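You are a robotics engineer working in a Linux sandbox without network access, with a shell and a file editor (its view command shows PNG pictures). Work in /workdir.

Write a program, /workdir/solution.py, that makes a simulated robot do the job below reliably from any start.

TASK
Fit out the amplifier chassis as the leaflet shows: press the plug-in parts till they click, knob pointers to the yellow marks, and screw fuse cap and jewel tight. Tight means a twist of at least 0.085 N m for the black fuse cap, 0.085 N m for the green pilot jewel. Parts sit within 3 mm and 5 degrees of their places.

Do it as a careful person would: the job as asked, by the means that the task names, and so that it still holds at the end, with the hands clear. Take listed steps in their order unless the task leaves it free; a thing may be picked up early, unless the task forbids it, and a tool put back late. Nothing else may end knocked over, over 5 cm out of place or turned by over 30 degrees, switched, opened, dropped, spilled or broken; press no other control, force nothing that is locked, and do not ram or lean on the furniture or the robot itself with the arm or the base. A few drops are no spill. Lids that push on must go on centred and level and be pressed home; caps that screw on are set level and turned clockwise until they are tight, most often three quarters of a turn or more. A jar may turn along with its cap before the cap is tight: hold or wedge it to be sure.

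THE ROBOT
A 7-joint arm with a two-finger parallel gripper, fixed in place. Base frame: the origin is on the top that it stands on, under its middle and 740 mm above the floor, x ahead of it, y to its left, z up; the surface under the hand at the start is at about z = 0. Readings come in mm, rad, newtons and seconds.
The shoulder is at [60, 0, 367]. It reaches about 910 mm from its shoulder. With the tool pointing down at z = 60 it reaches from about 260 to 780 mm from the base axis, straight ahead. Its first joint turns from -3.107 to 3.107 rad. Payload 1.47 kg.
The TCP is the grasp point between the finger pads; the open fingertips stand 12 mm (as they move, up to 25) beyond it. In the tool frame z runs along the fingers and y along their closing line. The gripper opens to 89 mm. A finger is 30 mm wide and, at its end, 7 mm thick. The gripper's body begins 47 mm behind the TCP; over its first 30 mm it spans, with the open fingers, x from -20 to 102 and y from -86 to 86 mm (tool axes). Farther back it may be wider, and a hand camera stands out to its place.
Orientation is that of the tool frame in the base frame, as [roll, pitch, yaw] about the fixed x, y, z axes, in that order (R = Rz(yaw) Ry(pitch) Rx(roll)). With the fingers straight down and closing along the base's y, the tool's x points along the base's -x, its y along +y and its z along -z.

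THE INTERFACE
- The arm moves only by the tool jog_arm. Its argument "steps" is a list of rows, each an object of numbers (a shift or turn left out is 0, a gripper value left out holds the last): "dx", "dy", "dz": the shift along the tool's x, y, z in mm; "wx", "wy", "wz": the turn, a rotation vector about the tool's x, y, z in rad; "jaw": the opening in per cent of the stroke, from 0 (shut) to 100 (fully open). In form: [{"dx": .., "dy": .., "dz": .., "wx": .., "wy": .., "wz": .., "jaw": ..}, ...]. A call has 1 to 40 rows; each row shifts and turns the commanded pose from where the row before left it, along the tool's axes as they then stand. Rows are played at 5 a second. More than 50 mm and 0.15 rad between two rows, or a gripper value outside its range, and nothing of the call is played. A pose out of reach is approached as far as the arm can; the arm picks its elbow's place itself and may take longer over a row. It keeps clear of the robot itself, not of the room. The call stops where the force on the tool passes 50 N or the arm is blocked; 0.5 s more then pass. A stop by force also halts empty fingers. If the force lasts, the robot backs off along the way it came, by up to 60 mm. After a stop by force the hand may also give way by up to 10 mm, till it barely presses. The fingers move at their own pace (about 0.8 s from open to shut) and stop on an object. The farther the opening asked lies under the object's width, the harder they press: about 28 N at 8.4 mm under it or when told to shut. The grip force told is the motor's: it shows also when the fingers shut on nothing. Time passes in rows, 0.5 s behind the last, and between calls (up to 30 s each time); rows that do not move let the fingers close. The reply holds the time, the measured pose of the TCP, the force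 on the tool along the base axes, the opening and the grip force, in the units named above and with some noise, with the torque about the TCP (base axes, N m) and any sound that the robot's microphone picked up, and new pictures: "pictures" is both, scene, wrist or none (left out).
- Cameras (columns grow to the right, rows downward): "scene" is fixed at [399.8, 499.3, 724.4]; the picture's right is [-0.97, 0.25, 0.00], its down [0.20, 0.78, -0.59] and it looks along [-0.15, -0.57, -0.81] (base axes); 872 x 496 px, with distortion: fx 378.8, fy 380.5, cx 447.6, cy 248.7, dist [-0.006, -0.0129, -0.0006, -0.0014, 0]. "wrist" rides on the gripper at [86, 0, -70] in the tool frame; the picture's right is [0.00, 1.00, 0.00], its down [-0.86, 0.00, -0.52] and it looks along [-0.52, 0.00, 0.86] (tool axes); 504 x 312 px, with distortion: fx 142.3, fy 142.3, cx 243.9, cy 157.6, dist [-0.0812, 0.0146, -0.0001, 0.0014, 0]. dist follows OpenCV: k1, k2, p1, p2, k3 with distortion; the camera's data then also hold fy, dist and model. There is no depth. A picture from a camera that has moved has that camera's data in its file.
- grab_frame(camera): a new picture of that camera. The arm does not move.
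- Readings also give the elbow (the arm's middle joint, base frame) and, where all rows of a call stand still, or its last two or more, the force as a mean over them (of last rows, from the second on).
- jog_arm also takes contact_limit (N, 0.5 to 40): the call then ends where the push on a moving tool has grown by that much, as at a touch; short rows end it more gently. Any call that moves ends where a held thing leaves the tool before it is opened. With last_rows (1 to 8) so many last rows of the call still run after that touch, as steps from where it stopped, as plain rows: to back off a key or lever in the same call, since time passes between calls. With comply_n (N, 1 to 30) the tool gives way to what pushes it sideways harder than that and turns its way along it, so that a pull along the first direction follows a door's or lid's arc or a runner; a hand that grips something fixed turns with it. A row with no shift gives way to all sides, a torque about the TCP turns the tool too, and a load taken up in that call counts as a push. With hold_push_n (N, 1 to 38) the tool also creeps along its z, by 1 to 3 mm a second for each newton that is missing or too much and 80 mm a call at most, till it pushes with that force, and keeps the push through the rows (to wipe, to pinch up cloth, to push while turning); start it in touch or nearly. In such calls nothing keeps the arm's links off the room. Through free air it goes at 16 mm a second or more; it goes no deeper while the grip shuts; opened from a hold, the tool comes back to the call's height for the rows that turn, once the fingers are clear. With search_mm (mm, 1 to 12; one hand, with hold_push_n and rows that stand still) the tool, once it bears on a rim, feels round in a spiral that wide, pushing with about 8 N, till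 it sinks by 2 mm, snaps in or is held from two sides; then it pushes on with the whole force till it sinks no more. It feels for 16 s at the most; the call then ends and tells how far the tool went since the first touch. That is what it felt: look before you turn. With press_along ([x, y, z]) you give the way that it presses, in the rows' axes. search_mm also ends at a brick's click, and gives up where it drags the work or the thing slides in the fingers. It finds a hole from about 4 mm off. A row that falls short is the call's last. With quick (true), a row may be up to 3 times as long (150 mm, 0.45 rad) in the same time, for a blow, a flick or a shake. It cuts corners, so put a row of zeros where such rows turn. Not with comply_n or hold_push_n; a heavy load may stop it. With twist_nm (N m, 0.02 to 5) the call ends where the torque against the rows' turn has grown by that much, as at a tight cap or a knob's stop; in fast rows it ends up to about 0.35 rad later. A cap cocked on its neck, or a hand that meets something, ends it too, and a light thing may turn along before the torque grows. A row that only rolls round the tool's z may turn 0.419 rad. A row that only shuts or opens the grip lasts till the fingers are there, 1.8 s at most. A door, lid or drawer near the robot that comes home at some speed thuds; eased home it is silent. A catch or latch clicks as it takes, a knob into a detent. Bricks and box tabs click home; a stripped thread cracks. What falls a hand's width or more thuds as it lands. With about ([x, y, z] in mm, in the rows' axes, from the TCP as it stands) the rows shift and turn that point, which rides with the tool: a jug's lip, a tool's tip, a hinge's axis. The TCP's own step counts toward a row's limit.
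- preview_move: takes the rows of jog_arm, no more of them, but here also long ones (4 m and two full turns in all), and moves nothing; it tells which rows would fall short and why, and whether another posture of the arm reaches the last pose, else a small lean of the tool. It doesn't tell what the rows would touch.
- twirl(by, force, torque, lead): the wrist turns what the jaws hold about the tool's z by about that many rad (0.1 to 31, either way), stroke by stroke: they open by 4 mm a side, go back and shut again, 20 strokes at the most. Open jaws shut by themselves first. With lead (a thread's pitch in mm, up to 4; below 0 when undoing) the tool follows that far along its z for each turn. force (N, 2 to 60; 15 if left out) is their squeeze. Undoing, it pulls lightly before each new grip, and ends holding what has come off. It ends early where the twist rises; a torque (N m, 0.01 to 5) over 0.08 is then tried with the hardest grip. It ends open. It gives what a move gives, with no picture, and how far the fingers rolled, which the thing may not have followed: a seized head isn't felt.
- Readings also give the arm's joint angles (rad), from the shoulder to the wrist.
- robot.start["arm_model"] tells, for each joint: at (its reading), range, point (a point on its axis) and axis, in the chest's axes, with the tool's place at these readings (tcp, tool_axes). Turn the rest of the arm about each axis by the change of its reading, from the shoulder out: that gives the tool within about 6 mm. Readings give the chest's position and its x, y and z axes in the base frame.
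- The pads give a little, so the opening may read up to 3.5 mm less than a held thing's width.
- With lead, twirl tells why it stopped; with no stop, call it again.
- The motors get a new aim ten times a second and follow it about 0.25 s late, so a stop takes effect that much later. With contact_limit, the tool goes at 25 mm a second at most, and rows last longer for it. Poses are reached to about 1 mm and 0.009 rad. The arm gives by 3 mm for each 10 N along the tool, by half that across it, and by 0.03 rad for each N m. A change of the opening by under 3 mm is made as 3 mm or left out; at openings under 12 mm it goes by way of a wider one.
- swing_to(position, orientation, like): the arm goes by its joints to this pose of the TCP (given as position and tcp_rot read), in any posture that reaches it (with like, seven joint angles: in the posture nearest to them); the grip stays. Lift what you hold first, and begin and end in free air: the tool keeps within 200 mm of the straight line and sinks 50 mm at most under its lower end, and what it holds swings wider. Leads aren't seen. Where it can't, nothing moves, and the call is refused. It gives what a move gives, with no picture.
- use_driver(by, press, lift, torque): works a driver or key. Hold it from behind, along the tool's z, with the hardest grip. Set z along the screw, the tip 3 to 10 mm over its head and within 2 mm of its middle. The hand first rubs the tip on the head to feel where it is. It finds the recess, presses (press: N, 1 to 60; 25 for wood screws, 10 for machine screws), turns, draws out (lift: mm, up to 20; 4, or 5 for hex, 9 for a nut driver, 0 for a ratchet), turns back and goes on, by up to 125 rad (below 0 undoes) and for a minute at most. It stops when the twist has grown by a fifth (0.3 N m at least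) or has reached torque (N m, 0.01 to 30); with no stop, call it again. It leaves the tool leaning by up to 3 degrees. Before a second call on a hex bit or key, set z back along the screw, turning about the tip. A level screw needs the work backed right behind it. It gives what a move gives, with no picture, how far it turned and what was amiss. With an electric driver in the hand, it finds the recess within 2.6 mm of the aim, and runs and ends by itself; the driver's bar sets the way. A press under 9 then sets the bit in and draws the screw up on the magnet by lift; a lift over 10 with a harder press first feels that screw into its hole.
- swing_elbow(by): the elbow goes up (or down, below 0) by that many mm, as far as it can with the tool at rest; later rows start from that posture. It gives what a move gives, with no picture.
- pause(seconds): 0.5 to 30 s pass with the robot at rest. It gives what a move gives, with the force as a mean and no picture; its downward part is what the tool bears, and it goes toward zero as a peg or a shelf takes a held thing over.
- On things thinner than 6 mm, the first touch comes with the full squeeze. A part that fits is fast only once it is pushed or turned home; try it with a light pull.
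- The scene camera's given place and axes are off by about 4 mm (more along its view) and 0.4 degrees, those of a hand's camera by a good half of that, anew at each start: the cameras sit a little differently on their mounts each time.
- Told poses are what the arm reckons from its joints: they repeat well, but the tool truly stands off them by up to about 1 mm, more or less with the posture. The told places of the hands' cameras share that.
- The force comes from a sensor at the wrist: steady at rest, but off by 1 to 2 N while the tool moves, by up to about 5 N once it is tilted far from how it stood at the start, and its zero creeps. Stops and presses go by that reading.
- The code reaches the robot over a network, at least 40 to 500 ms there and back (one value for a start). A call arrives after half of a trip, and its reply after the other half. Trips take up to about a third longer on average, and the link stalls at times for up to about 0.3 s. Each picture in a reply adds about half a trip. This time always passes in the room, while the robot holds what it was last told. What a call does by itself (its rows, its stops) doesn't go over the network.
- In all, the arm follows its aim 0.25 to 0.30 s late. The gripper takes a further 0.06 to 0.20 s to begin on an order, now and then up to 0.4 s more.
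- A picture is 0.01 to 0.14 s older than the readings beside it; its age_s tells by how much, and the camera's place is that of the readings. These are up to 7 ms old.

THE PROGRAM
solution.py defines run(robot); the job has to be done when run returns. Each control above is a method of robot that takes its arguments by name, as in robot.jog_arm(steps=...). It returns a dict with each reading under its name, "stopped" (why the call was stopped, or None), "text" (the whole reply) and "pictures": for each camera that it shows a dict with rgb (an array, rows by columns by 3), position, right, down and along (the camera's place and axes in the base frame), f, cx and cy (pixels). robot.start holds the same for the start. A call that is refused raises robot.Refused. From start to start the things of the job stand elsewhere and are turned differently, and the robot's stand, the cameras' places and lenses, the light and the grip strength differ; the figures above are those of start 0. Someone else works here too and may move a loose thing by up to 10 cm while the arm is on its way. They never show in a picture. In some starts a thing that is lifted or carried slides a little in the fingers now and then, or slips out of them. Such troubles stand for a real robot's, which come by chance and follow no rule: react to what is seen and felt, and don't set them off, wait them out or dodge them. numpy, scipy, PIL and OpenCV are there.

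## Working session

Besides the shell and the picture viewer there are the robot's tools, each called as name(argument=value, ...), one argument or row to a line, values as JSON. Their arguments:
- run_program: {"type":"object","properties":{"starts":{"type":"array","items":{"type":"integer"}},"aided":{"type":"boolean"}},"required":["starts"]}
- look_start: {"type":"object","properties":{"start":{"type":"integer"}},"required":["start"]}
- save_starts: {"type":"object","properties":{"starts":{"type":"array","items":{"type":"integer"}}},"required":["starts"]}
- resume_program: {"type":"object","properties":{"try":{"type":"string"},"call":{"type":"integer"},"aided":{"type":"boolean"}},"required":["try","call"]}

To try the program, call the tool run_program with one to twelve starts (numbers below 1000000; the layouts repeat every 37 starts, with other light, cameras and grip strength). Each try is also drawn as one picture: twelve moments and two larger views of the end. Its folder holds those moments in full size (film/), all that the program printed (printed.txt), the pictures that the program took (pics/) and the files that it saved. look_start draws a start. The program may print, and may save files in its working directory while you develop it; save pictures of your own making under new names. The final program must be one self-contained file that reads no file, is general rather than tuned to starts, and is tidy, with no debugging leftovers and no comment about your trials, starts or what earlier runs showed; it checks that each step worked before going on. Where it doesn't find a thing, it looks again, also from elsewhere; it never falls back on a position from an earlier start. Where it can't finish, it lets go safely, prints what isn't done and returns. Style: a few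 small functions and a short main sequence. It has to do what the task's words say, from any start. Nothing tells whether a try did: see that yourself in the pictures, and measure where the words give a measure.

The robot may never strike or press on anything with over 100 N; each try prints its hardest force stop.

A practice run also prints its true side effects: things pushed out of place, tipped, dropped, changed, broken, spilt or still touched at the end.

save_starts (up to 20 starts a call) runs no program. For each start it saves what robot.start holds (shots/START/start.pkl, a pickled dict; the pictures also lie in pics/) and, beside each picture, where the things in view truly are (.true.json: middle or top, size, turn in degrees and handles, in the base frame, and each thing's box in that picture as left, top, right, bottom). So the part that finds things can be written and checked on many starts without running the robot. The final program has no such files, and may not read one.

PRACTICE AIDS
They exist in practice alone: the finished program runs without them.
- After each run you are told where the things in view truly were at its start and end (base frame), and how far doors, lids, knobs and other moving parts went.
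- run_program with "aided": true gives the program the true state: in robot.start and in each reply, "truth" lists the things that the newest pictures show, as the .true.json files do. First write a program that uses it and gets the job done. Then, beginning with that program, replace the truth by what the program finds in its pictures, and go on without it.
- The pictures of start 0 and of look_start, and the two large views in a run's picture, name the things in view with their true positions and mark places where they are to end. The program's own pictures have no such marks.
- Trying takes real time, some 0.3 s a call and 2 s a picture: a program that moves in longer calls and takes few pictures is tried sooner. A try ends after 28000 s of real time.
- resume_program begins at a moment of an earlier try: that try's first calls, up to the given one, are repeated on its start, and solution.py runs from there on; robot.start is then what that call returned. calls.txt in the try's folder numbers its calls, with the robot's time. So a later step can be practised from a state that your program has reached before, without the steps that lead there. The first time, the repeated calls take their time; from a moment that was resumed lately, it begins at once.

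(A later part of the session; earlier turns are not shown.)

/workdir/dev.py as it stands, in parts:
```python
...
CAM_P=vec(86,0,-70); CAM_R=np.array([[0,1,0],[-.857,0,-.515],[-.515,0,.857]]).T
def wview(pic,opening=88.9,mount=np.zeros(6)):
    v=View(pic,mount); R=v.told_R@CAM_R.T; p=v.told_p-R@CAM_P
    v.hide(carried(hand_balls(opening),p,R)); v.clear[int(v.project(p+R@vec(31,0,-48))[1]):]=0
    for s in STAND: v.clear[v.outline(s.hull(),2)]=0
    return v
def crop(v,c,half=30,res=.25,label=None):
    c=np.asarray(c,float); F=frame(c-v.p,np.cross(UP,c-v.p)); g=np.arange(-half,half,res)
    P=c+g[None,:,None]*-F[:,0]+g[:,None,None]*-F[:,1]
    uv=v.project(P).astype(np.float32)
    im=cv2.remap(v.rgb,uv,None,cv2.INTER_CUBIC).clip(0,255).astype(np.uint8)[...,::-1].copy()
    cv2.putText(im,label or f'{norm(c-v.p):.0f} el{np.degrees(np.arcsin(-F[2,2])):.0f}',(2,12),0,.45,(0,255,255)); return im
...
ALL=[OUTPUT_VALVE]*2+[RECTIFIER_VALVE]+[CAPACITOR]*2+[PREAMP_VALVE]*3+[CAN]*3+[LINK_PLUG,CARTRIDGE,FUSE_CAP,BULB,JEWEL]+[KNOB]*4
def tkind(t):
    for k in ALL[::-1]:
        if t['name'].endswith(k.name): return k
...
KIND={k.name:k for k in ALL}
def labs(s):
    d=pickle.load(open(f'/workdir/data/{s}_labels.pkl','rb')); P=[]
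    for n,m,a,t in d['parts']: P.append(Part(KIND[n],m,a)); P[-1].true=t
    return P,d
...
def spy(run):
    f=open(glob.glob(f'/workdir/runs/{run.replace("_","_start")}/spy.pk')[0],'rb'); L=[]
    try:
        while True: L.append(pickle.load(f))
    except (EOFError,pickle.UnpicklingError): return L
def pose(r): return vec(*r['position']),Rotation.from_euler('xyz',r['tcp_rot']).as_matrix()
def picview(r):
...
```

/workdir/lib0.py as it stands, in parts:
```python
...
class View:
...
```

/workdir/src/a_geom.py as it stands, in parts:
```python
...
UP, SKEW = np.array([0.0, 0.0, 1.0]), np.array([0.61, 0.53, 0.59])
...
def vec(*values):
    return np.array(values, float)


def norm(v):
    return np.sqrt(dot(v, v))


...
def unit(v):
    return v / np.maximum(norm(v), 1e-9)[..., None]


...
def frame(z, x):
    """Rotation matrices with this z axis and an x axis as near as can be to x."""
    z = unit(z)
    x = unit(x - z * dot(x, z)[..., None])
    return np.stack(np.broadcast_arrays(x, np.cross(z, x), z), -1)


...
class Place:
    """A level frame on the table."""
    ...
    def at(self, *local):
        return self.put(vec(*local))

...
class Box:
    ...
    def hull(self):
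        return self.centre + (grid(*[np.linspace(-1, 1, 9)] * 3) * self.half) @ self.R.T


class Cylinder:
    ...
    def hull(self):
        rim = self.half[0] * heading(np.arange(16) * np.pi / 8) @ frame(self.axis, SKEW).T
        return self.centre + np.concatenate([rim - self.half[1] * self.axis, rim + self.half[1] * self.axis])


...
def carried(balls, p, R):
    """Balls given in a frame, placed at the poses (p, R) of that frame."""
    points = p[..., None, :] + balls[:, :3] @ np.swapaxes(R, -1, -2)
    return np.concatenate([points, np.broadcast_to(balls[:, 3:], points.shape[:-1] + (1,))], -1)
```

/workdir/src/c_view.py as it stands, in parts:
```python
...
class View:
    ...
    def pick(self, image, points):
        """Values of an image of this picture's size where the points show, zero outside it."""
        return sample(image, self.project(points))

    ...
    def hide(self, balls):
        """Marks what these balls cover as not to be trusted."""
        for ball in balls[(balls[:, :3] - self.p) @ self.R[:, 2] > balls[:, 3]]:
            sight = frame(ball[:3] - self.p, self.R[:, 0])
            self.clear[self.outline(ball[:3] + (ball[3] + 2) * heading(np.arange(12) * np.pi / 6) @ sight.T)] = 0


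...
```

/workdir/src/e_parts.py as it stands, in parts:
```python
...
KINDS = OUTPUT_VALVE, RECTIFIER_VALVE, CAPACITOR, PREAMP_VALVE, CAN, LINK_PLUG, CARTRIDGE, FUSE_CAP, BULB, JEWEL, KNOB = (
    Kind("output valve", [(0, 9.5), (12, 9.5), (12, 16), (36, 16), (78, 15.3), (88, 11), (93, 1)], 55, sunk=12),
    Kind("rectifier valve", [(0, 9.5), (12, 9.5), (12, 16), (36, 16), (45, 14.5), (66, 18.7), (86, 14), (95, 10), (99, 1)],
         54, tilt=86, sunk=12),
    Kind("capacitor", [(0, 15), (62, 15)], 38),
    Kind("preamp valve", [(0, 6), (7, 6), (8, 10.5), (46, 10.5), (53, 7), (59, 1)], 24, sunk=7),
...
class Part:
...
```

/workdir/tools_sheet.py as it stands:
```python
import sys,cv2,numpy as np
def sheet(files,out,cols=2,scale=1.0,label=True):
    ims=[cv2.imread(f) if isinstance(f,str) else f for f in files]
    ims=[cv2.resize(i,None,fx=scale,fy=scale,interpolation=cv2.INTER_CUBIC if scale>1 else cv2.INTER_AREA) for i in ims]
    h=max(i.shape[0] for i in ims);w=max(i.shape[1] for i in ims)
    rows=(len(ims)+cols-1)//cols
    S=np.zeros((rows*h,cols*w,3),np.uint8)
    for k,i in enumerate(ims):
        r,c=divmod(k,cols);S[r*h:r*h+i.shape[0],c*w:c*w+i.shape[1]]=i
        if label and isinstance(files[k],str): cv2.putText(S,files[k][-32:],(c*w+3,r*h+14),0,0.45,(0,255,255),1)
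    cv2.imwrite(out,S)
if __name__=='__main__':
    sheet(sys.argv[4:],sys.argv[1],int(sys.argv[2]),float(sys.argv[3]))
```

```bash
cd /workdir; cat src/j_job.py; cat cfg_full.py; cat pack.py endnet.py; head -c 600 src/z_weights.py; wc -c solution.py src/z_weights.py
```

```text
# ---------------------------------------------------------------- the work

TIGHT, ATTEMPTS = 0.085, 10
SILENT = CAPACITOR, CARTRIDGE


class Seat:
    """Where a part belongs: its socket, the height of its foot when it is home and that under which it has entered,
    and the push that it is given in the fingers."""

    def __init__(self, kind, socket, home, entered, push):
        self.kind, self.socket, self.home, self.entered, self.push = kind, socket, home, entered, push
        self.part, self.clicked = None, False


LEAFLET = [(OUTPUT_VALVE, OUTPUTS, 53.5, 60.5, 26), (RECTIFIER_VALVE, [RECTIFIER], 53.5, 60.5, 26),
           (CAPACITOR, CLAMPS, 51.6, 61, 12), (PREAMP_VALVE, PREAMPS, 52.4, 58.7, 26), (CAN, PREAMPS, 51.1, 55.5, 8),
           (LINK_PLUG, [LINK], 52.5, 58.5, 26), (CARTRIDGE, [FUSE], 51.5, 57, 0), (FUSE_CAP, [FUSE], 61.0, 67.5, 0),
           (BULB, [PILOT], 52.1, 59, 26), (JEWEL, [PILOT], 56.8, 61.5, 0), (KNOB, SHAFTS, 54.1, 63, 0)]


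class Job:
    def __init__(self, robot):
        self.arm = Arm(robot)
        self.scene = Scene(self.arm)
        self.seats = [Seat(kind, socket, *heights) for kind, sockets, *heights in LEAFLET for socket in sockets]
        self.failures, self.taken, self.way_out = 0, None, None

    def whim(self):
        """A chance amount that makes the plans differ after failures."""
        return CHANCE.uniform(0, 0.7 * self.failures)

    def survey(self):
        self.arm.bumped = False
        self.scene.survey([seat.kind for seat in self.seats if not seat.part])

    def foot(self, seat):
        return self.scene.bench.chassis.at(*seat.socket, seat.home)

    # ---- taking and putting down

    def come_over(self, hold, p, R, q=None):
        """Brings the hand right above a pose."""
        solids = self.scene.solids()
        q = hold.reach(self.arm, p, R, solids)[0] if q is None else q
        if q is None or not self.arm.swing(q, solids + [AIRSPACE]):
            raise Trouble("there is no free way for the arm")
        self.way_out = hold, p, R
        self.arm.go(hold.descent(p)[1], R)
        self.arm.tare()

    def come_away(self):
        """Lifts the hand straight up, and back to where it came from."""
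        hold, p, _ = self.way_out
        top, above, _ = hold.descent(p)
        self.arm.ease()
        if self.arm.p[2] < above[2] - 3:
            self.arm.go(vec(*self.arm.p[:2], above[2]), step=6)
        self.arm.go(top)
        self.way_out = None

    def touch_down(self, p, R):
        """Lowers the hand gently until it touches. Gives how far over p that was."""
        self.arm.line(p - 4 * UP, R, step=1.5, contact_limit=2.5)
        return self.arm.p[2] - p[2]

    def take(self, part, hold, p, R):
        arm = self.arm
        arm.jaws(hold.opening)
        self.come_over(hold, p, R)
        if not self.scene.still_there(part):
            raise Trouble(f"the {part.kind.name} has moved")
        arm.line(p + 18 * UP, R, step=5, rest=1, contact_limit=5)
        if not arm.reply["stopped"]:
            arm.line(p, R, step=2, contact_limit=5)
        if arm.p[2] > p[2] + 2.5:
            raise Trouble(f"the fingers met something at the {part.kind.name}")
        arm.jaws(0)
        if not max(hold.width - 9, 2.5) < arm.opening < hold.width + 4:
            raise Trouble(f"the fingers didn't get the {part.kind.name}")
        self.scene.loose.remove(part)
        self.taken, arm.load = (part, hold, p, R), hold.load()
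        self.come_away()

    def release(self):
        self.arm.jaws(self.way_out[0].opening)

    def let_go(self):
        self.arm.ease()
        self.taken, self.arm.load = None, NOTHING
        self.release()

    def put(self, part, hold, p, R, anyhow=False):
        """Puts the held part down, where it will rest as given."""
        self.come_over(hold, p, R)
        if self.scene.bench.level(part.middle) > part.at(0)[2] + 4 and part.axis[2] > 0.99:
            self.enter(p, R, 4)
        elif self.touch_down(p, R) > 14 and not anyhow:
            raise Trouble("something is in the way on the table")
        self.let_go()
        self.scene.loose.append(part)
        self.come_away()

    def move(self, part):
        """Puts a part down in the open, upright if that is safe. Tells whether there was a way."""
        solids = self.scene.solids(part)
        spots = self.scene.bench.free_spots(part.middle, solids)
        spots = sorted(spots, key=lambda spot: self.whim())
        plan = plan_move(self.arm, part, True, spots, solids, self.whim)
        if plan[0] > 4:
            detour = plan_move(self.arm, part, False, spots, solids, self.whim)
            plan = detour if detour[0] + 1 < plan[0] else plan
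        if plan[0] == np.inf:
            return None
        _, hold, take, put, goal = plan
        self.take(part, hold, *take)
        self.put(goal, hold, *put)
        return goal

    def fetch(self, seat):
        """Takes a part for the seat from above, standing one up first if need be."""
        scene = self.scene
        if not any(part.kind is seat.kind for part in scene.loose):
            self.survey()
        choice = [part for part in scene.loose if part.kind is seat.kind]
        if not choice:
            raise Trouble(f"no {seat.kind.name} is to be seen")
        part = max(choice, key=lambda part: min(part.sureness, 0.3) * 4 + part.axis[2] + 2 * self.whim())
        for _ in range(5):
            part = scene.examine(part)
            if part.axis[2] > 0.97 and (plan := plan_fit(self.arm, part, self.foot(seat), scene.solids(part), self.whim)):
                return self.take(part, plan[0], *plan[1])
            part = self.move(part) or self.make_room(part)
        raise Trouble(f"the {seat.kind.name} won't stand up")

    def make_room(self, part):
        """Moves the nearest neighbour of a part that can't be taken."""
        gaps = [(clearance(other.balls(), part.solids(), 99), other) for other in self.scene.loose if other is not part]
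        for gap, other in sorted(gaps, key=lambda pair: pair[0]):
            if gap < 70 and self.move(self.scene.examine(other)):
                return min(self.scene.loose, key=lambda known: norm(known.middle - part.middle) + 99 * (known.kind is not part.kind))
        raise Trouble(f"the hand can't get at the {part.kind.name}")

    # ---- at the sockets

    def come_to_socket(self, seat, hold, p, R, q=None):
        """Brings the hand above a pose at a socket. Gives by how much a picture from there shifts the socket."""
        self.come_over(hold, p, R, q)
        chassis, marks = fit_chassis([self.scene.snap()], self.scene.bench.chassis)
        shift = chassis.at(*seat.socket, seat.home) - self.foot(seat)
        shift *= marks > max(4, 1.5 * norm(shift))
        self.arm.go(hold.descent(p + shift)[1], R)
        return shift

    def enter(self, p, R, play, push=0):
        """Lowers the held part toward p, feeling for the hole if it stops over that by more than play, and pushes it
        in. Tells whether it went in; if not, it is left resting where it last touched."""
        arm, arm.clicked = self.arm, False
        for tries, offset in enumerate([0 * UP, *2.5 * heading(CHANCE.uniform(0, 7) + vec(0, 2, 1, 3) * np.pi / 2)]):
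            if tries:
                arm.ease()
                arm.go(vec(*arm.p[:2], max(arm.p[2] + 4, p[2] + 22)), R, step=6)
                arm.go(vec(*(p + offset)[:2], arm.p[2]))
            if self.touch_down(p + offset, R) > play:
                arm.jog([{}] * 8, search_mm=3, **arm.pushing(11))
            if arm.p[2] < p[2] + play:
                self.bear_down(push, arm.p, R)
            if arm.clicked or arm.p[2] < p[2] + (3.5 if push > 20 else play):
                return True
        return False

    def bear_down(self, most, p, R):
        """Pushes harder and harder over a pose, until there is a click."""
        arm = self.arm
        for _ in range(12):
            if arm.clicked or arm.force[2] > most - 2:
                break
            arm.bear(min(arm.force[2] + 7, most), p, R)

    def insert(self, seat):
        """Sets the held part into its socket and lets go."""
        arm, hold, axes = self.arm, self.taken[1], turn(2, ROLLS)
        ways = placements(arm, hold, self.foot(seat), axes, self.scene.solids())
        if not ways:
            raise Trouble("the hand can't get at the socket")
        p, R = hold.on(self.foot(seat), axes[min(ways[:4], key=lambda i: self.whim())])
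        if not self.enter(p + self.come_to_socket(seat, hold, p, R), R, seat.entered - seat.home, seat.push):
            raise Trouble(f"the {seat.kind.name} doesn't enter its socket")
        self.let_go()
        seat.part, seat.clicked = Part(seat.kind, self.foot(seat) + UP * seat.kind.length / 2), arm.clicked
        self.scene.fitted.append(seat.part)
        self.come_away()

    def unseat(self, seat, why):
        """Gives a part up as loose again."""
        self.scene.fitted.remove(seat.part)
        self.scene.loose.append(seat.part)
        seat.part = None
        raise Trouble(f"the {seat.kind.name} {why}")

    def fail(self, seat, why):
        """Reports a fault of a part in its socket. Now and then it is given up, to be set in anew."""
        if self.failures % 3 == 2:
            self.unseat(seat, why)
        raise Trouble(f"the {seat.kind.name} {why}")

    def feel_top(self, seat):
        """Sets the shut fingertips on a part in its socket. Gives the tool's pose for when it is home."""
        hold, q, p, R, _ = plan_stroke(self.arm, seat.kind, self.foot(seat), 0, self.scene.solids(seat.part), self.whim)
        height = (seat.kind.corners @ vec(1, np.tan(angle_between(R[:, 2], -UP)))).max()
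        p = self.foot(seat) + UP * height - fingertip(0) * R[:, 2]
        self.arm.jaws(0)
        self.come_over(hold, p, R, q)
        if not -2.5 < self.touch_down(p, R) < (5 if seat.push > 20 else seat.entered - seat.home + 2):
            self.unseat(seat, "is not in its socket")
        return p, R

    def press(self, seat):
        """Presses a part home, no harder than it takes to click."""
        arm, (p, R) = self.arm, self.feel_top(seat)
        arm.clicked, was_down = False, arm.p[2] < p[2] + 0.8
        self.bear_down(15 if seat.kind in SILENT else 46, p, R)
        seat.clicked = arm.clicked or arm.p[2] < p[2] + 1.5 and (was_down or seat.kind in SILENT)
        self.come_away()
        if not seat.clicked:
            self.fail(seat, "doesn't go home")

    def come_to_turn(self, seat, angle):
        """Brings the open fingers down round a part in its socket. Gives the stroke by which they can turn it:
        the tool's pose at the beginning, the centre, and as much of the angle as there is room for."""
        hold, q, p, R, angle = plan_stroke(self.arm, seat.kind, self.foot(seat), angle, self.scene.solids(seat.part), self.whim)
        self.arm.jaws(hold.opening)
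        shift = self.come_to_socket(seat, hold, p, R, q)
        self.arm.line(p + shift, R, step=4, contact_limit=5)
        if norm(self.arm.p - p - shift) > 3:
            raise Trouble(f"the fingers met something at the {seat.kind.name}")
        return SimpleNamespace(p=p + shift, R=R, centre=self.foot(seat) + shift, angle=angle)

    def grip(self, seat, stroke, turned=0.0):
        """Turns the open fingers so far into a stroke and takes hold of the part in its socket."""
        arm, spin = self.arm, turn(2, turned)
        if abs(back := rotvec(spin @ stroke.R @ arm.R.T)[2]) > 0.1:
            arm.roll(back, stroke.centre, 0.14)
        arm.go(stroke.centre + spin @ (stroke.p - stroke.centre), spin @ stroke.R)
        arm.tare()
        arm.jaws(0)
        if abs(arm.opening - self.way_out[0].width) > 4:
            self.unseat(seat, "is not in its socket")

    def tighten(self, stroke):
        """Turns the held cap on by small steps. Tells whether it came to resist with more than the twist asked for."""
        twists = [0, 0]
        for step in range(int(min(abs(stroke.angle), 0.8) / 0.02)):
            self.arm.roll(-0.02, stroke.centre, 0.02, rest=2)
            twists.append(self.arm.twist(stroke.centre))
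            if np.mean(twists[-3:]) > TIGHT + 0.04:
                return True
            if step > 8 and np.mean(twists[-8:]) < 0.025:
                break
        return False

    def screw(self, seat):
        """Screws a cap on, stroke by stroke, until it is tight, and checks that it is down."""
        arm, stroke, tight = self.arm, self.come_to_turn(seat, -2.0), False
        for _ in range(int(11 * np.pi / abs(stroke.angle))):
            self.grip(seat, stroke)
            if arm.roll(stroke.angle, stroke.centre, 0.08, twist_nm=0.07, **arm.pushing(4))["stopped"]:
                self.release()
                self.grip(seat, stroke)
                tight = self.tighten(stroke)
            self.release()
            if tight:
                break
        self.come_away()
        p, _ = self.feel_top(seat)
        down = arm.p[2] < p[2] + 1.8
        self.come_away()
        if not (tight and down):
            self.fail(seat, "jams" if tight else "doesn't take the thread")

    def align(self, seat):
        """Turns a knob until its pointer is at the mark."""
        arm, stroke = self.arm, self.come_to_turn(seat, 2.0)
        for _ in range(5 + int(4 / stroke.angle)):
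            angle = self.scene.pointer(stroke.centre + UP * (KNOB.length + 1.8))
            if abs(angle) < np.radians(1.5):
                return self.come_away()
            angle, turned = np.clip(angle, -stroke.angle, stroke.angle), rotvec(arm.R @ stroke.R.T)[2]
            self.grip(seat, stroke, np.clip(turned, max(-angle, 0), stroke.angle - max(angle, 0)))
            arm.roll(angle, stroke.centre, 0.12, rest=2, twist_nm=0.12)
            self.release()
        self.fail(seat, "doesn't follow the fingers")

    # ---- the steps

    def recover(self):
        """After trouble: gets the hand clear and empty, putting a held part back where it was."""
        arm = self.arm
        arm.ease()
        if self.taken and arm.jog([{}] * 3)["opening"] < 2.5:
            part = self.taken[0]
            self.scene.loose.append(Part(part.kind, arm.p * (1, 1, 0) + UP * part.kind.radius, heading(0)))
            self.taken, arm.load = None, NOTHING
        if self.way_out:
            if not self.taken and arm.opening > 2.5:
                self.let_go()
            self.come_away()
        if self.taken:
            self.put(*self.taken, anyhow=True)

    def fit(self, seat):
        """One step of the leaflet, tried again after trouble. Tells whether it is done."""
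        for self.failures in range(ATTEMPTS):
            try:
                self.recover()
                if not self.scene.bench or self.arm.bumped or self.failures % 4 == 3:
                    self.survey()
                if not seat.part:
                    self.fetch(seat)
                    self.insert(seat)
                if seat.kind is KNOB and not seat.clicked:
                    self.align(seat)
                if not seat.clicked:
                    (self.screw if seat.kind in (FUSE_CAP, JEWEL) else self.press)(seat)
                return True
            except Trouble as trouble:
                print(f"Trouble with the {seat.kind.name}: {trouble}.")
        return False


def run(robot):
    job = Job(robot)
    left = list(itertools.dropwhile(job.fit, job.seats))
    try:
        job.recover()
    except Trouble as trouble:
        print(f"The hand could not be cleared: {trouble}.")
    print("Not done: " + ", ".join(seat.kind.name for seat in left) if left else "The chassis is fitted out.")
_MINUTES=80
def _setup(job):
    fit=job.fit
    job.fit=lambda seat: fit(seat) or True
ATTEMPTS=5
_rate=Search.rate
def _r(self,part):
    _rate(self,part)
    if part.kind is CAN and part.axis[2]>.99 and len(self.views)<3: part.sureness+=.2
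    return part
Search.rate=_r
import pickle,sys,numpy as np,lzma,base64,net
def pack(f,name,doc,cal=0):
    P,plan=pickle.load(open(f,'rb')); C=len(P['sb']); h,hb=P['h'][:16],P['hb'][:16].copy()
    if cal: w=net.WT[:16].copy(); w[11]=1; w[13]=2; hb-=cal*np.log(w)
    parts=[P['s'].T,P['sb']]
    for i,op in enumerate(plan):
        if op=='b': parts+=[P[f'w{i}'].T,P[f'b{i}'],P[f'k{i}']]
    raw=np.concatenate([np.clip(np.round(p*48),-127,127).astype(np.int8).ravel() for p in parts+[h.T,hb-(hb.max()+hb.min())/2*bool(cal)]]).tobytes()
    t=base64.b85encode(lzma.compress(raw,filters=[dict(id=lzma.FILTER_LZMA2,lc=0,lp=0,pb=0)])).decode()
    return f'\n# {doc}\n{name} = dict(channels={C}, layers="{plan}", outputs={len(hb)}, weights="""\n'+'\n'.join(t[i:i+120] for i in range(0,len(t),120))+'\n""")\n'
open('src/z_weights.py','w').write('\n\n# ---------------------------------------------------------------- the networks\n'+pack(sys.argv[1],'CLASS_NET','What a pixel shows: the room, the deck, a block, the leaflet, a cloth, or one of KINDS.',float(sys.argv[3]) if len(sys.argv)>3 else 1)+pack(sys.argv[2],'END_NET','For each of KINDS, whether a close view of one of its ends shows its top (over 0) or its foot.'))
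import numpy as np,cv2,sys,pickle,time,glob
import net
f4=np.float32; S=24   # crop of S px over +-(radius+5); stored: 48 px over 1.5 times that
def build(starts):
    import dev; from dev import data,labs,norm,unit,frame,vec,KINDS,Part,heading,UP; rng=np.random.default_rng(0)
    for s in starts:
        R=[]; V,ch,T=data(s); P,d=labs(s); XY=np.load(f'data/{s}_xy.npy',mmap_mode='r')
        for vi,v in enumerate(V):
            L=XY[vi,...,3]
            fake=[]
            for p in P:
                for _ in range(rng.poisson((3 if p.axis[2]<.9 else .6) if p.kind.length<30 else .3)):
                    a=UP if rng.random()<.4 else heading(rng.uniform(0,7))+UP*rng.choice([0,.15,rng.normal()*.8]); a=unit(a)
                    if abs(a@p.axis)<.8: fake.append(Part(p.kind,p.middle+rng.normal(size=3)*1.5+(p.kind.length>30)*(rng.choice([-1,1])*a+p.axis*rng.choice([-1,1]))*rng.uniform(0,p.kind.length/2.5),a)); fake[-1].true='fake'
            for i,p in enumerate(P+fake):
                k=p.kind
                if p.true=='unsure' or k.name=='fuse': continue
                for h,sg in((0,-1),(k.length,1)):
                    c=p.at(h); dist=norm(v.p-c); cs=unit(v.p-c)@p.axis*sg
                    if dist>300 or cs<-.3 or unit(c-v.p)@v.R[:,2]<.65: continue
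                    pts=p.at(h-sg*vec(1,3,5)); px=np.int32(v.project(pts)+.5)
                    if (px<0).any() or (px>=v.size).any() or ((L[px[:,1],px[:,0]].astype(int)-5)//3!=KINDS.index(k)).any(): continue
                    F=frame(v.p-c,p.axis*sg); g=np.linspace(-1,1,48)*(k.radius+5)*1.5; X=p.at(h-3*sg)+g[None,:,None]*F[:,0]+g[:,None,None]*F[:,1]
                    if v.pick(v.clear,X[12:-12,12:-12]).min()<1: continue
                    R.append((s,i,KINDS.index(k),sg*(p.true!='fake'),cs,dist,p.axis[2],k.radius+5,cv2.remap(v.rgb,v.project(X).astype(f4),None,cv2.INTER_CUBIC)))
        pickle.dump(R,open(f'data/{s}_ends.pk','wb'))
def aug(r,rng,on=1):
    t=rng.normal()*(.1+(.6*max(r[4]-.7,0)/.3))*on; z=np.exp(rng.normal()*.05*on)*47/1.5/(S+1); A=z*np.array([[np.cos(t),-np.sin(t)],[np.sin(t),np.cos(t)]])*[1,rng.choice([-1,1])]
    o=23.5+rng.normal(size=2)*[2,1.2]*on*15.7/r[7]-A@[(S+1)/2]*2 if 0 else 23.5+rng.normal(size=2)*[2,1.2]*on*15.7/r[7]-A@np.full(2,(S+1)/2)
    im=cv2.warpAffine(r[8],np.c_[A,o],(S+2,S+2),flags=cv2.INTER_LINEAR|cv2.WARP_INVERSE_MAP,borderMode=cv2.BORDER_REPLICATE).astype(f4)
    if not on: return im[1:-1,1:-1]
    if rng.random()<.3: im=cv2.GaussianBlur(im,(0,0),rng.uniform(.4,.9))
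    im=(im/128)**f4(np.exp(rng.normal()*.1))*f4(128*np.exp(rng.normal()*.25+rng.normal()*f4([.05,0,-.05])+rng.normal(size=3)*.015))
    return np.clip(im+rng.standard_normal(im.shape,f4)*f4(rng.uniform(0,2.5)),0,255)[1:-1,1:-1]
def dw(x,k,keep=None):
    H,W=x.shape[1:3]; p=np.pad(x,((0,0),(1,1),(1,1),(0,0))); y=0
    for i in range(3):
        for j in range(3): y=y+p[:,i:i+H,j:j+W]*k[:,i,j]
    return y,p
def mm(x,W): return (x.reshape(-1,x.shape[-1])@W).reshape(*x.shape[:-1],-1)
fl=lambda x:x.reshape(-1,x.shape[-1])
def forward(P,plan,I,keep):
    t=net.features(np.pad(I,((0,0),(1,1),(1,1),(0,0)),'edge')); p=np.lib.stride_tricks.sliding_window_view(t,(4,4),(1,2))[:,::2,::2].reshape(len(I),S//2,S//2,48); keep.append(p); x=mm(p,P['s'].T)+P['sb']
    for i,op in enumerate(plan):
        if op=='b': a=np.maximum(mm(x,P[f'w{i}'].T)+P[f'b{i}'],0); y,pa=dw(a,P[f'k{i}']); keep.append((x,a,pa)); x=x+y
        else: x=(x[:,::2,::2]+x[:,1::2,::2]+x[:,::2,1::2]+x[:,1::2,1::2])*f4(.25)
    keep.append(x); return x.mean((1,2))@P['h'].T+P['hb']
def backward(P,plan,keep,g):
    G={}; x=keep.pop(); G['h']=g.T@x.mean((1,2)); G['hb']=g.sum(0); g=np.broadcast_to((g@P['h'])[:,None,None]/f4(x.shape[1]**2),x.shape)
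    for i in range(len(plan)-1,-1,-1):
        if plan[i]=='b':
            x,a,pa=keep.pop(); H=x.shape[1]; G[f'k{i}']=np.array([[np.einsum('nhwc,nhwc->c',pa[:,u:u+H,w:w+H],g) for w in range(3)] for u in range(3)]).transpose(2,0,1)
            ga=dw(g,P[f'k{i}'][:,::-1,::-1])[0]*(a>0); G[f'w{i}']=fl(ga).T@fl(x); G[f'b{i}']=fl(ga).sum(0); g=g+mm(ga,P[f'w{i}'])
        else: g=g.repeat(2,1).repeat(2,2)*f4(.25)
    G['s']=fl(g).T@fl(keep.pop()); G['sb']=fl(g).sum(0); return G
if __name__=='__main__':
    if sys.argv[1]=='build':
        import dev; build(list(map(int,sys.argv[2:])) or dev.STARTS); sys.exit()
    name,C,plan,steps,lr,fold=sys.argv[1],int(sys.argv[2]),sys.argv[3],int(sys.argv[4]),float(sys.argv[5]),int(sys.argv[6])
    R=[r for f in sorted(glob.glob('data/*_ends.pk')) for r in pickle.load(open(f,'rb'))]; tr=[r for r in R if r[0]%37%4!=fold]; te=[r for r in R if r[0]%37%4==fold]
    te=[r for r in te if r[3]]; key=[(r[2],r[3],r[6]>.9 and r[3]!=0) for r in tr]; import collections; cnt=collections.Counter(key); w=np.array([cnt[k]**-.6*(.3 if k[2] and k[0]!=10 else 1)*(1 if k[1] or k[0] in(7,10) else .3)*(1.6 if k[0] in(3,4,7,10) else 1)*(1+max(r[4],0)) for k,r in zip(key,tr)]); w/=w.sum()
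    rng=np.random.default_rng(0); P=net.init(C,plan,rng); P['h']=P['h'][:12]*0+f4(.05)*rng.standard_normal((12,C),f4); P['hb']=np.zeros(12,f4); opt=net.Soap(P); t0=time.time(); acc=0
    def fold_head(P): Q=dict(P); Q['h']=P['h'][:11]+P['h'][11]; Q['hb']=P['hb'][:11]*0+P['hb'][11]; return Q
    for it in range(1,steps+1):
        B=[tr[j] for j in rng.choice(len(tr),48,p=w)]; I=np.array([aug(r,rng) for r in B]); k=np.array([r[2] for r in B]); y=f4([r[3] for r in B]); Q=fold_head(P); Q=net.quant(Q) if it>.9*steps else Q
        keep=[]; z=forward(Q,plan,I,keep); zz=z[np.arange(48),k]; g=np.zeros_like(z); g[np.arange(48),k]=np.where(y==0,.5*np.clip(zz,-2,2),np.tanh(zz)-.97*y)/48; acc+=(np.logaddexp(zz,-zz)-y*zz).mean()
        G=backward(Q,plan,keep,g); G['h']=np.r_[G['h'],G['h'].sum(0)[None]]; G['hb']=np.r_[G['hb']*0,G['hb'].sum()].astype(f4)
        rate=lr*min(it/100,1)*(.01+.99*min(1,(1-it/steps)/.7)); opt.step(P,G,rate,.03); P['h'][:11]*=f4(1-rate*.5)
        if it%(steps//4)==0: print(it,round(time.time()-t0),round(acc/(steps//4),3),flush=True); acc=0
    pickle.dump((Q,plan),open(f'data/{name}.net','wb')); print(sum(v.size for v in Q.values()),'weights')
    if te:
        z=np.array([forward(Q,plan,aug(r,rng,0)[None],[])[0,r[2]]*r[3] for r in te]); by=collections.defaultdict(list)
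        for r,x in zip(te,z): by[r[2],r[6]>.9].append((x,r[4],r[5],r[0],r[1]))
        for kk,v in sorted(by.items()):
            v=np.array(v); good=(v[:,1]>.35)&(v[:,2]<220); inst=collections.defaultdict(list)
            for x in v: inst[int(x[3]),int(x[4])].append(x[0])
            if not kk[1] or (v[:,0]<0).any(): print(kk,len(v),'err',(v[:,0]<0).sum(),'good views',good.sum(),'err',(v[good,0]<0).sum(),'weak',{f'{a}.{b}':round(float(np.mean(x)),1) for (a,b),x in inst.items() if np.mean(x)<.8})


# ---------------------------------------------------------------- the networks

# What a pixel shows: the room, the deck, a block, the leaflet, a cloth, or one of KINDS.
CLASS_NET = dict(channels=32, layers="bdbbdbbdbbubbubub", outputs=16, weights="""
{Wp48S^xk9=GL@E0stWa761SMbT8$j;6d*+vH$>dKojq+0ac2{*imQ>?RQFYzyEe;L2m|*+FS7>yHi3yb;=2$fF$cmKBB&an<;N^8BfLGA@|iq5DquN!_cd3
?!+{3C2~v2R%O969kupSnESf(J2hLUfRNz!pYeL8Ijv~k?#M>z2X{VAZ?^J+Sh(yVl=aF73X-(n6r7e22xxE89qQJxx}BuTq(r+U>Z(H~o^40t1P;uLeR?KP
=o%^dn{o@xLQ_cd<8l~?K3K8ZXFiw016g-@q9jyA&uRg55>`I{n^??cvGYl0Y%Jo*#>B@))n*UuZLM8~YbI>9@|YuKeb@L#LY<dIdY^113520 solution.py
 22412 src/z_weights.py
135932 total
```

```bash
cd /workdir; export OMP_NUM_THREADS=1 OPENBLAS_NUM_THREADS=1; ls runs/033_start123; ls -la runs/03[0-3]*/spy.pk | awk '{print $5,$9}' | tr '\n' ' '; cat > t15.py <<'E'
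from dev import *
L=spy('033_123')
import collections
print(collections.Counter(x[1] for x in L))
g=[x for x in L if x[1]=='grab_frame']
r=g[30][3]; print(r.keys()); print(r['why']); 
for t in r['truth']: print(t)
print(r['belief'])
for x in L:
    if x[1]=='placed': print(x[0],x[3])
P,d=labs(37+123%37)
for p in P: print(p.kind.name,p.middle,p.axis,p.true)
print(d.keys())
E
python3 t15.py
```

```text
calls.txt
film
film.png
pics
printed.txt
solution.py
spy.pk
trace.txt
22671468 runs/030_start1/spy.pk 16358639 runs/030_start10/spy.pk 18274606 runs/030_start13/spy.pk 33815988 runs/030_start18/spy.pk 31210015 runs/030_start2/spy.pk 14741476 runs/030_start24/spy.pk 21491013 runs/030_start3/spy.pk 30723850 runs/030_start4/spy.pk 35746052 runs/030_start5/spy.pk 35244078 runs/030_start7/spy.pk 68575094 runs/031_start74/spy.pk 64493708 runs/031_start75/spy.pk 83333645 runs/031_start76/spy.pk 76246559 runs/031_start77/spy.pk 71385001 runs/031_start78/spy.pk 97580656 runs/031_start79/spy.pk 99336330 runs/031_start81/spy.pk 40488163 runs/031_start82/spy.pk 93808872 runs/031_start83/spy.pk 42495210 runs/031_start84/spy.pk 38859144 runs/031_start85/spy.pk 18847837 runs/032_start100/spy.pk 17335938 runs/032_start101/spy.pk 19024835 runs/032_start102/spy.pk 6520958 runs/032_start103/spy.pk 17111484 runs/032_start104/spy.pk 4123676 runs/032_start105/spy.pk 4461318 runs/032_start106/spy.pk 19679902 runs/032_start107/spy.pk 6403099 runs/032_start108/spy.pk 5626275 runs/032_start109/spy.pk 18411670 runs/032_start110/spy.pk 18244964 runs/032_start111/spy.pk 22116922 runs/033_start123/spy.pk 20208792 runs/033_start124/spy.pk 18784835 runs/033_start125/spy.pk 22841082 runs/033_start126/spy.pk 20127031 runs/033_start127/spy.pk 22735793 runs/033_start128/spy.pk 10691062 runs/033_start129/spy.pk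 24071036 runs/033_start130/spy.pk 24553789 runs/033_start131/spy.pk 19162454 runs/033_start132/spy.pk 21656388 runs/033_start133/spy.pk 22785324 runs/033_start146/spy.pk Counter({'swing_to': 218, 'jog_arm': 193, 'grab_frame': 92, 'touch': 14, 'placed': 13, 'belief': 5, 'start': 1, 'done': 1})
dict_keys(['stopped', 'taken', 'truth', 'pictures', 'wall', 'mount', 'load', 'why', 'belief'])
['look', 'shift', 'run', 'run']
{'name': 'amplifier chassis', 'centre': [272.0, 167.0, 51.0], 'size': [380.0, 200.0, 102.0], 'yaw': -87.0, 'tilt': 0, 'foot_top_z': [0.0, 102.0]}
{'name': 'blue filter capacitor', 'centre': [333.0, -95.0, 49.0], 'size': [30.0, 30.0, 62.0], 'yaw': 162.0, 'tilt': 0, 'foot_top_z': [18.0, 80.0]}
{'name': 'blue filter capacitor', 'centre': [311.0, -267.0, 15.0], 'size': [30.0, 30.0, 62.0], 'yaw': 2.0, 'tilt': 90, 'foot_top_z': [-5.0, 35.0]}
{'name': 'black-based output valve', 'centre': [382.0, -73.0, 53.0], 'size': [32.0, 32.0, 93.0], 'yaw': -90.0, 'tilt': 0, 'foot_top_z': [6.0, 99.0]}
{'name': 'black-based output valve', 'centre': [382.0, -130.0, 53.0], 'size': [32.0, 32.0, 93.0], 'yaw': -90.0, 'tilt': 0, 'foot_top_z': [6.0, 99.0]}
{'name': 'brown-based rectifier valve', 'centre': [222.0, 452.0, 68.0], 'size': [38.0, 38.0, 99.0], 'yaw': 94.0, 'tilt': 0, 'foot_top_z': [18.0, 117.0]}
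{'name': 'preamp valve', 'centre': [465.0, 476.0, 11.0], 'size': [21.0, 21.0, 59.0], 'yaw': -116.0, 'tilt': 90, 'foot_top_z': [0.0, 21.0]}
{'name': 'screening can', 'centre': [396.0, 621.0, 14.0], 'size': [29.0, 29.0, 64.0], 'yaw': 37.0, 'tilt': 90, 'foot_top_z': [-6.0, 35.0]}
{'name': 'preamp valve', 'centre': [318.0, 490.0, 41.0], 'size': [21.0, 21.0, 59.0], 'yaw': -90.0, 'tilt': 0, 'foot_top_z': [11.0, 70.0]}
{'name': 'screening can', 'centre': [388.0, 460.0, 32.0], 'size': [29.0, 29.0, 64.0], 'yaw': -138.0, 'tilt': 90, 'foot_top_z': [15.0, 50.0]}
{'name': 'preamp valve', 'centre': [318.0, 433.0, 41.0], 'size': [21.0, 21.0, 59.0], 'yaw': -90.0, 'tilt': 0, 'foot_top_z': [11.0, 70.0]}
{'name': 'screening can', 'centre': [398.0, 366.0, 14.0], 'size': [29.0, 29.0, 64.0], 'yaw': 86.0, 'tilt': 90, 'foot_top_z': [-6.0, 35.0]}
{'name': 'cream pointer knob', 'centre': [257.0, 547.0, 28.0], 'size': [28.0, 28.0, 19.0], 'yaw': -55.0, 'tilt': 0, 'foot_top_z': [18.0, 37.0]}
{'name': 'cream pointer knob', 'centre': [250.0, 417.0, 28.0], 'size': [28.0, 28.0, 19.0], 'yaw': 115.0, 'tilt': 0, 'foot_top_z': [18.0, 37.0]}
{'name': 'cream pointer knob', 'centre': [152.0, 625.0, 10.0], 'size': [28.0, 28.0, 19.0], 'yaw': -49.0, 'tilt': 180, 'foot_top_z': [0.0, 19.0]}
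{'name': 'cream pointer knob', 'centre': [128.0, 503.0, 10.0], 'size': [28.0, 28.0, 19.0], 'yaw': 29.0, 'tilt': 0, 'foot_top_z': [0.0, 19.0]}
([('output valve', array([381.77, -74.14,  52.5 ]), array([0., 0., 1.]), np.float64(0.5806695686302394)), ('output valve', array([ 381.69, -130.8 ,   52.5 ]), array([0., 0., 1.]), np.float64(0.5458144495697278)), ('capacitor', array([ 311.32, -267.88,   15.  ]), array([-0.04,  1.  ,  0.  ]), np.float64(0.7077064356748263)), ('capacitor', array([332.84, -96.69,  49.  ]), array([0., 0., 1.]), np.float64(0.7112588067449573)), ('preamp valve', array([464.68, 474.32,  10.5 ]), array([-0.4 , -0.92,  0.  ]), np.float64(0.5184795564226394)), ('preamp valve', array([318.2 , 488.29,  40.5 ]), array([0., 0., 1.]), np.float64(0.46401286952051385)), ('preamp valve', array([318.07, 431.57,  40.5 ]), array([0., 0., 1.]), np.float64(0.42823085190910415)), ('screening can', array([387.72, 457.4 ,  32.4 ]), array([-0.67,  0.74,  0.  ]), np.float64(0.7115550203035812)), ('screening can', array([395.02, 619.36,  14.4 ]), array([-0.61,  0.8 ,  0.  ]), np.float64(0.6914506915600986)), ('screening can', array([400.42, 363.68,  14.4 ]), array([-1.  ,  0.05,  0.  ]), np.float64(0.5914074601241417)), ('fuse', array([197.23, -74.65,  21.  ]), array([0., 0., 1.]), np.float64(0.23875576038786514)), ('pilot bulb', array([ 197.34, -131.37,   18.  ]), array([0., 0., 1.]), np.float64(0.14540628463516728)), ('jewel', array([ 197.1 , -188.13,   32.5 ]), array([0., 0., 1.]), np.float64(0.6637397102857788)), ('knob', array([250.25, 416.11,  27.5 ]), array([0., 0., 1.]), np.float64(0.5539169616307306)), ('knob', array([257.37, 545.64,  27.5 ]), array([0., 0., 1.]), np.float64(0.5582795984359608)), ('knob', array([151.08, 624.  ,   9.5 ]), array([ 0., -0., -1.]), np.float64(0.5489940541126219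)), ('knob', array([128.05, 501.98,   9.5 ]), array([0., 0., 1.]), np.float64(0.4968064084960553)), ('rectifier valve', array([220.98, 450.61,  67.5 ]), array([0., 0., 1.]), 1.0), ('fuse cap', array([ 259.17, -305.52,   14.  ]), array([0., 0., 1.]), 1.0), ('link plug', array([211.65, 229.43,  64.5 ]), array([0., 0., 1.]), 1.0)], [], array([271.25, 166.3 ,   4.76]))
66 {'kind': 'rectifier valve', 'old': array([ 383.16, -187.22,   55.5 ]), 'middle': array([220.98, 450.61,  67.5 ]), 'axis': array([0., 0., 1.])}
99 {'kind': 'fuse cap', 'old': array([ 409.24, -251.31,   10.3 ]), 'middle': array([ 259.17, -305.52,   14.  ]), 'axis': array([0., 0., 1.])}
126 {'kind': 'link plug', 'old': array([257.24, -74.25,  23.5 ]), 'middle': array([211.65, 229.43,  64.5 ]), 'axis': array([0., 0., 1.])}
154 {'kind': 'fuse', 'old': array([197.23, -74.65,  21.  ]), 'middle': array([429.83,  23.58,  16.  ]), 'axis': array([0., 0., 1.])}
182 {'kind': 'pilot bulb', 'old': array([ 197.34, -131.37,   18.  ]), 'middle': array([135.47, 374.63,  12.  ]), 'axis': array([0., 0., 1.])}
204 {'kind': 'jewel', 'old': array([ 197.1 , -188.13,   32.5 ]), 'middle': array([ 184.5 , -373.97,   14.5 ]), 'axis': array([0., 0., 1.])}
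234 {'kind': 'screening can', 'old': array([389.65, 456.7 ,  32.4 ]), 'middle': array([ 103.61, -360.95,   32.  ]), 'axis': array([0., 0., 1.])}
268 {'kind': 'screening can', 'old': array([397.37, 618.35,  14.4 ]), 'middle': array([ 150.55, -290.05,   32.  ]), 'axis': array([0., 0., 1.])}
298 {'kind': 'link plug', 'old': array([211.65, 229.43,  64.5 ]), 'middle': array([ 432.98, -275.8 ,   12.  ]), 'axis': array([-0.5 , -0.87,  0.  ])}
345 {'kind': 'pilot bulb', 'old': array([135.47, 374.63,  12.  ]), 'middle': array([ 57.94, 502.45,   5.4 ]), 'axis': array([ 0.5 , -0.87,  0.  ])}
375 {'kind': 'jewel', 'old': array([ 184.5 , -373.97,   14.5 ]), 'middle': array([ 97.26, 441.35,  12.4 ]), 'axis': array([0.5 , 0.87, 0.  ])}
403 {'kind': 'fuse cap', 'old': array([ 259.17, -305.52,   14.  ]), 'middle': array([ 247.71, -327.18,   10.3 ]), 'axis': array([1., 0., 0.])}
440 {'kind': 'capacitor', 'old': array([332.84, -96.69,  49.  ]), 'middle': array([ 64.51, 592.79,  15.  ]), 'axis': array([-1.,  0.,  0.])}
capacitor [332.8  -95.15  49.  ] [0. 0. 1.] True
capacitor [ 310.8  -267.15   15.  ] [-0.04  1.    0.  ] True
fuse [196.8  -73.15  21.  ] [0. 0. 1.] True
output valve [381.8  -73.15  53.  ] [0. 0. 1.] True
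output valve [ 381.8  -130.15   53.  ] [0. 0. 1.] True
rectifier valve [ 381.8  -187.15   56.  ] [0. 0. 1.] True
preamp valve [464.8  475.85  11.  ] [-0.4  -0.92  0.  ] True
screening can [395.8  620.85  14.  ] [-0.58  0.82  0.  ] True
preamp valve [317.8  489.85  41.  ] [0. 0. 1.] True
screening can [387.8  459.85  32.  ] [-0.66  0.75  0.  ] True
preamp valve [317.8  432.85  41.  ] [0. 0. 1.] True
screening can [397.8  365.85  14.  ] [-1.    0.06  0.  ] True
knob [256.8  546.85  28.  ] [0. 0. 1.] True
knob [249.8  416.85  28.  ] [0. 0. 1.] True
knob [151.8  624.85  10.  ] [ 0.  0. -1.] True
jewel [ 195.69 -185.96   32.5 ] [0. 0. 1.] False
pilot bulb [ 195.93 -129.45   18.  ] [0. 0. 1.] False
link plug [256.16 -72.79  23.5 ] [0. 0. 1.] False
knob [126.53 503.38   9.5 ] [0. 0. 1.] False
fuse cap [ 407.53 -250.09   10.3 ] [-0.98  0.21  0.  ] False
dict_keys(['parts', 'blocks', 'front', 'shifted'])
```

```bash
cd /workdir; export OMP_NUM_THREADS=1 OPENBLAS_NUM_THREADS=1; cat > track.py <<'E'
from dev import *
RUNS=[os.path.basename(os.path.dirname(f)).replace('_start','_') for f in sorted(glob.glob('runs/03[1-9]*/spy.pk')+glob.glob('runs/0[4-9]*/spy.pk'))]
def frames_of(run):
    L=spy(run); return [(n,r) for n,name,a,r in L if name=='grab_frame'],L
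def mk(n,m,a,s,src): p=Part(KIND[n],np.array(m,float),np.array(a,float)); p.sureness=s; p.src=src; p.true=True; return p
def bel(b): return [mk(n,m,a,s,'placed' if s==1 else 'seen') for n,m,a,s in b[0]]+[mk(n,m,a,1,'fitted') for n,m,a in b[1]]
def track(run):
    F,L=frames_of(run); s=int(run.split('_')[1]); P0,d=labs(37+s%37)
    B=[b for n,name,a,r in L if name=='belief' for b in [r['belief']]]
    if not B: return None
    first=bel(B[0]); ch0=B[0][2]
    pool=[p for b in B for p in bel(b)]+[p for n,r in F for p in bel(r['belief']) if p.src!='seen']
    off=np.median([q.middle-p.middle for p in P0 for q in first if q.kind is p.kind and p.true is True and norm(p.middle-q.middle)<5],0)*(1,1,0)
    state=[]
    for p in P0:
        q=[q for q in first if q.kind is p.kind and norm(q.middle-p.middle-off)<4 and q.axis@p.axis>.97 and p.true is not True]
        state.append(mk(p.kind.name,(q[0].middle if q else p.middle+off),p.axis,1,'layout')); state[-1].true=p.true
    layout=list(state); out=[]; mount=[r['mount'] for n,r in F if r['mount'].any()][0]; tpool={}
    c0=[t for n,r in F for t in r['truth'] if 'chassis' in t['name']][0]
    for n,r in F:
        b=bel(r['belief']); held=[k for k in KINDS if len(r['load']) and abs(r['load'][0,3]-k.radius)<.01]; new=[]; vague=[]
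        pic=r['pictures']['wrist']; cp=vec(*pic['position']); al=vec(*pic['along']); tcp=cp+vec(pic['right'],pic['down'],pic['along']).T@(CAM_R.T@-CAM_P)
        for k in KINDS:
            got=[]; want=ALL.count(k); prev=[p for p in state if p.kind is k]; isheld=k in held; lost=0
            for t in r['truth']:
                if tkind(t) is k:
                    c=vec(*t['centre'])+off; tl=np.radians(t['tilt'])
                    if isheld and norm(c-tcp)<k.length/2+25: continue
                    m=[p for p in prev+layout+sorted([p for p in pool if p.kind is k],key=lambda p:-p.sureness) if p.kind is k and norm(p.middle-c)<(2 if p in prev else 7) and abs(np.arccos(np.clip(p.axis[2],-1,1))-tl)<.22]
                    if m and m[0] in prev: got.append(m[0])
                    elif t['tilt']<3 or t['tilt']>177: got.append(mk(k.name,c,UP*np.sign(90-t['tilt']),1,'truth'))
                    elif m: got.append(mk(k.name,c,m[0].axis,1,'truth+'+m[0].src)); got[-1].true=m[0].true
                    else: vague.append((c,k)); lost+=1
            near=lambda p,Q,d:[q for q in Q if q.kind is k and norm(p.middle-q.middle)<d]
            big=k.length>40
            rest=[(near(p,prev,.01) or [p])[0] for p in b if p.kind is k and p.src!='seen' and not big]
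            if not isheld or want>1: rest+=sorted([p for p in prev if not(big and unit(p.middle-cp)@al>.8)],key=lambda p:not near(p,b,12))
            if want==1 and not big and not got and not isheld:
                sure=[p for p in b if p.kind is k and p.src=='seen' and p.sureness>.3]
                if sure and not(near(sure[0],prev,15)): rest=sure+rest
            for p in rest:
                if len(got)+lost<want-isheld and not near(p,got,15) and all(norm(c-p.middle)>15 for c,kk in vague if kk is k): got.append(p)
            new+=got
        state=new; c=[t for t in r['truth'] if 'chassis' in t['name']]
        moved=bool(c) and (norm(vec(*c[0]['centre'])-c0['centre'])>1.5 or abs(c[0]['yaw']-c0['yaw'])>.5)
        missing=[k.name for k in KINDS if ALL.count(k)==1 and k.length<40 and k not in held and not any(p.kind is k for p in state) and not any(kk is k for c,kk in vague)]
        out.append(dict(n=n,r=r,parts=list(state),vague=vague,moved=moved,missing=missing,tcp=tcp))
    ope=88.9; op={}
    for n,name,a,r in L:
        ope=r.get('opening',ope); op[n]=ope
    for f in out: f['opening']=op[f['n']]
    return dict(frames=out,ch=Place(*ch0),off=off,mount=mount,blocks=[Place(*(vec(*x)+off)) for x in d['blocks']],front=Place(*(vec(*d['front'])+off)))
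View.read0=View.read
def lightview(f,T):
    pic=dict(f['r']['pictures']['wrist']); pic['rgb']=cv2.imdecode(pic['rgb'],1); View.read=lambda self:0
    try: v=wview(pic,f['opening'],T['mount'])
    finally: View.read=View.read0
    R=v.told_R@CAM_R.T; p=v.told_p-R@CAM_P
    if len(f['r']['load']): ld=f['r']['load']+(0,0,0,6); v.hide(carried(ld,p,R))
    return v
def instances(T):
    I={}
    for f in T['frames']:
        for p in f['parts']: I.setdefault(id(p),(p,[]))[1].append(f)
    return list(I.values())
def marked(v,p,label,res=None):
    half=p.kind.length/2+16; res=res or half/55; im=crop(v,p.middle,half,res,' ')
    F=frame(p.middle-v.p,np.cross(UP,p.middle-v.p))
    def px(X): s=X-v.p; X=v.p+s*(norm(p.middle-v.p)/(s@F[:,2]))[...,None]-p.middle; return np.stack([half-X@F[:,0],half-X@F[:,1]],-1)/res
    h=cv2.convexHull(np.int32(px(p.hull())*16)); o=im.copy(); cv2.polylines(o,[h],True,(0,255,0),1,cv2.LINE_AA,4); cv2.circle(o,tuple(np.int32(px(p.at(p.kind.length))).tolist()),2,(255,0,255),-1)
    im=cv2.addWeighted(im,.5,o,.5,0); cv2.putText(im,label,(1,10),0,.36,(0,255,255)); return im[:110,:110]
def best_frames(p,fs,T,k=2):
    c=[]
    for f in fs:
        pic=f['r']['pictures']['wrist']; s=p.middle-vec(*pic['position'])
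        if unit(s)@vec(*pic['along'])>.62 and norm(s)<420: c.append((norm(s),f))
    out=[]
    for d,f in sorted(c,key=lambda x:x[0]):
        v=lightview(f,T)
        if v.pick(v.clear,p.hull()).mean()>.9: out.append((f,v))
        if len(out)==k: break
    return out
if __name__=='__main__':
    for run in RUNS:
        T=track(run)
        if not T: print(run,'none'); continue
        F=T['frames']; I=instances(T)
        print(run,T['off'],len(F),'vague',sum(bool(f['vague']) for f in F),'moved',sum(f['moved'] for f in F),'missing',sum(bool(f['missing']) for f in F),'inst',len(I),[(p.kind.name,p.src,len(fs)) for p,fs in I if p.src=='seen'])
E
time python3 track.py
```

```text
031_74 [1.21 0.55 0.  ] 258 vague 0 moved 0 missing 0 inst 68 []
031_75 [-0.6  -0.22  0.  ] 271 vague 0 moved 0 missing 0 inst 59 []
031_76 [ 0.3  1.  -0. ] 308 vague 0 moved 0 missing 0 inst 70 [('fuse cap', 'seen', 3)]
031_77 [-0.99  0.36 -0.  ] 311 vague 0 moved 0 missing 0 inst 62 [('jewel', 'seen', 106)]
031_78 [ 0.2  -1.06 -0.  ] 308 vague 0 moved 0 missing 0 inst 72 [('link plug', 'seen', 3), ('link plug', 'seen', 7), ('link plug', 'seen', 19), ('jewel', 'seen', 4), ('jewel', 'seen', 2), ('jewel', 'seen', 111)]
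031_79 [-0.5   1.29  0.  ] 416 vague 250 moved 0 missing 0 inst 84 []
031_81 [-0.02  0.95  0.  ] 406 vague 46 moved 0 missing 0 inst 73 []
031_82 [-0.19  0.71 -0.  ] 158 vague 0 moved 49 missing 0 inst 62 []
031_83 [ 1.16  0.11 -0.  ] 390 vague 0 moved 0 missing 0 inst 58 [('fuse cap', 'seen', 3), ('jewel', 'seen', 3)]
031_84 [1.43 0.26 0.  ] 170 vague 0 moved 0 missing 0 inst 53 [('jewel', 'seen', 3)]
031_85 [-0.41 -0.68 -0.  ] 166 vague 0 moved 0 missing 0 inst 56 []
032_100 [-0.36 -0.88 -0.  ] 77 vague 0 moved 0 missing 0 inst 44 []
032_101 [ 0.85  0.28 -0.  ] 72 vague 0 moved 0 missing 0 inst 30 []
032_102 [ 1.39 -1.23 -0.  ] 78 vague 0 moved 0 missing 0 inst 34 []
032_103 [ 0.91  0.26 -0.  ] 25 vague 0 moved 0 missing 0 inst 28 []
032_104 [ 0.62 -0.09 -0.  ] 70 vague 0 moved 0 missing 0 inst 38 []
032_105 [-0.09 -1.08 -0.  ] 17 vague 0 moved 0 missing 0 inst 20 []
032_106 [-0.94  0.13 -0.  ] 21 vague 0 moved 0 missing 0 inst 22 []
032_107 [ 0.86  1.45 -0.  ] 76 vague 0 moved 0 missing 0 inst 30 []
032_108 [-0.23  1.26 -0.  ] 26 vague 0 moved 0 missing 0 inst 24 []Traceback (most recent call last):
  File "/workdir/track.py", line 85, in <module>
    T=track(run)
  File "/workdir/track.py", line 8, in track
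    F,L=frames_of(run); s=int(run.split('_')[1]); P0,d=labs(37+s%37)
                                                       ~~~~^^^^^^^^^
  File "/workdir/dev.py", line 57, in labs
    d=pickle.load(open(f'/workdir/data/{s}_labels.pkl','rb')); P=[]
                  ~~~~^^^^^^^^^^^^^^^^^^^^^^^^^^^^^^^^^^^^^^
FileNotFoundError: [Errno 2] No such file or directory: '/workdir/data/72_labels.pkl'

real	1m42.005s
user	1m40.811s
sys	0m0.690s
```

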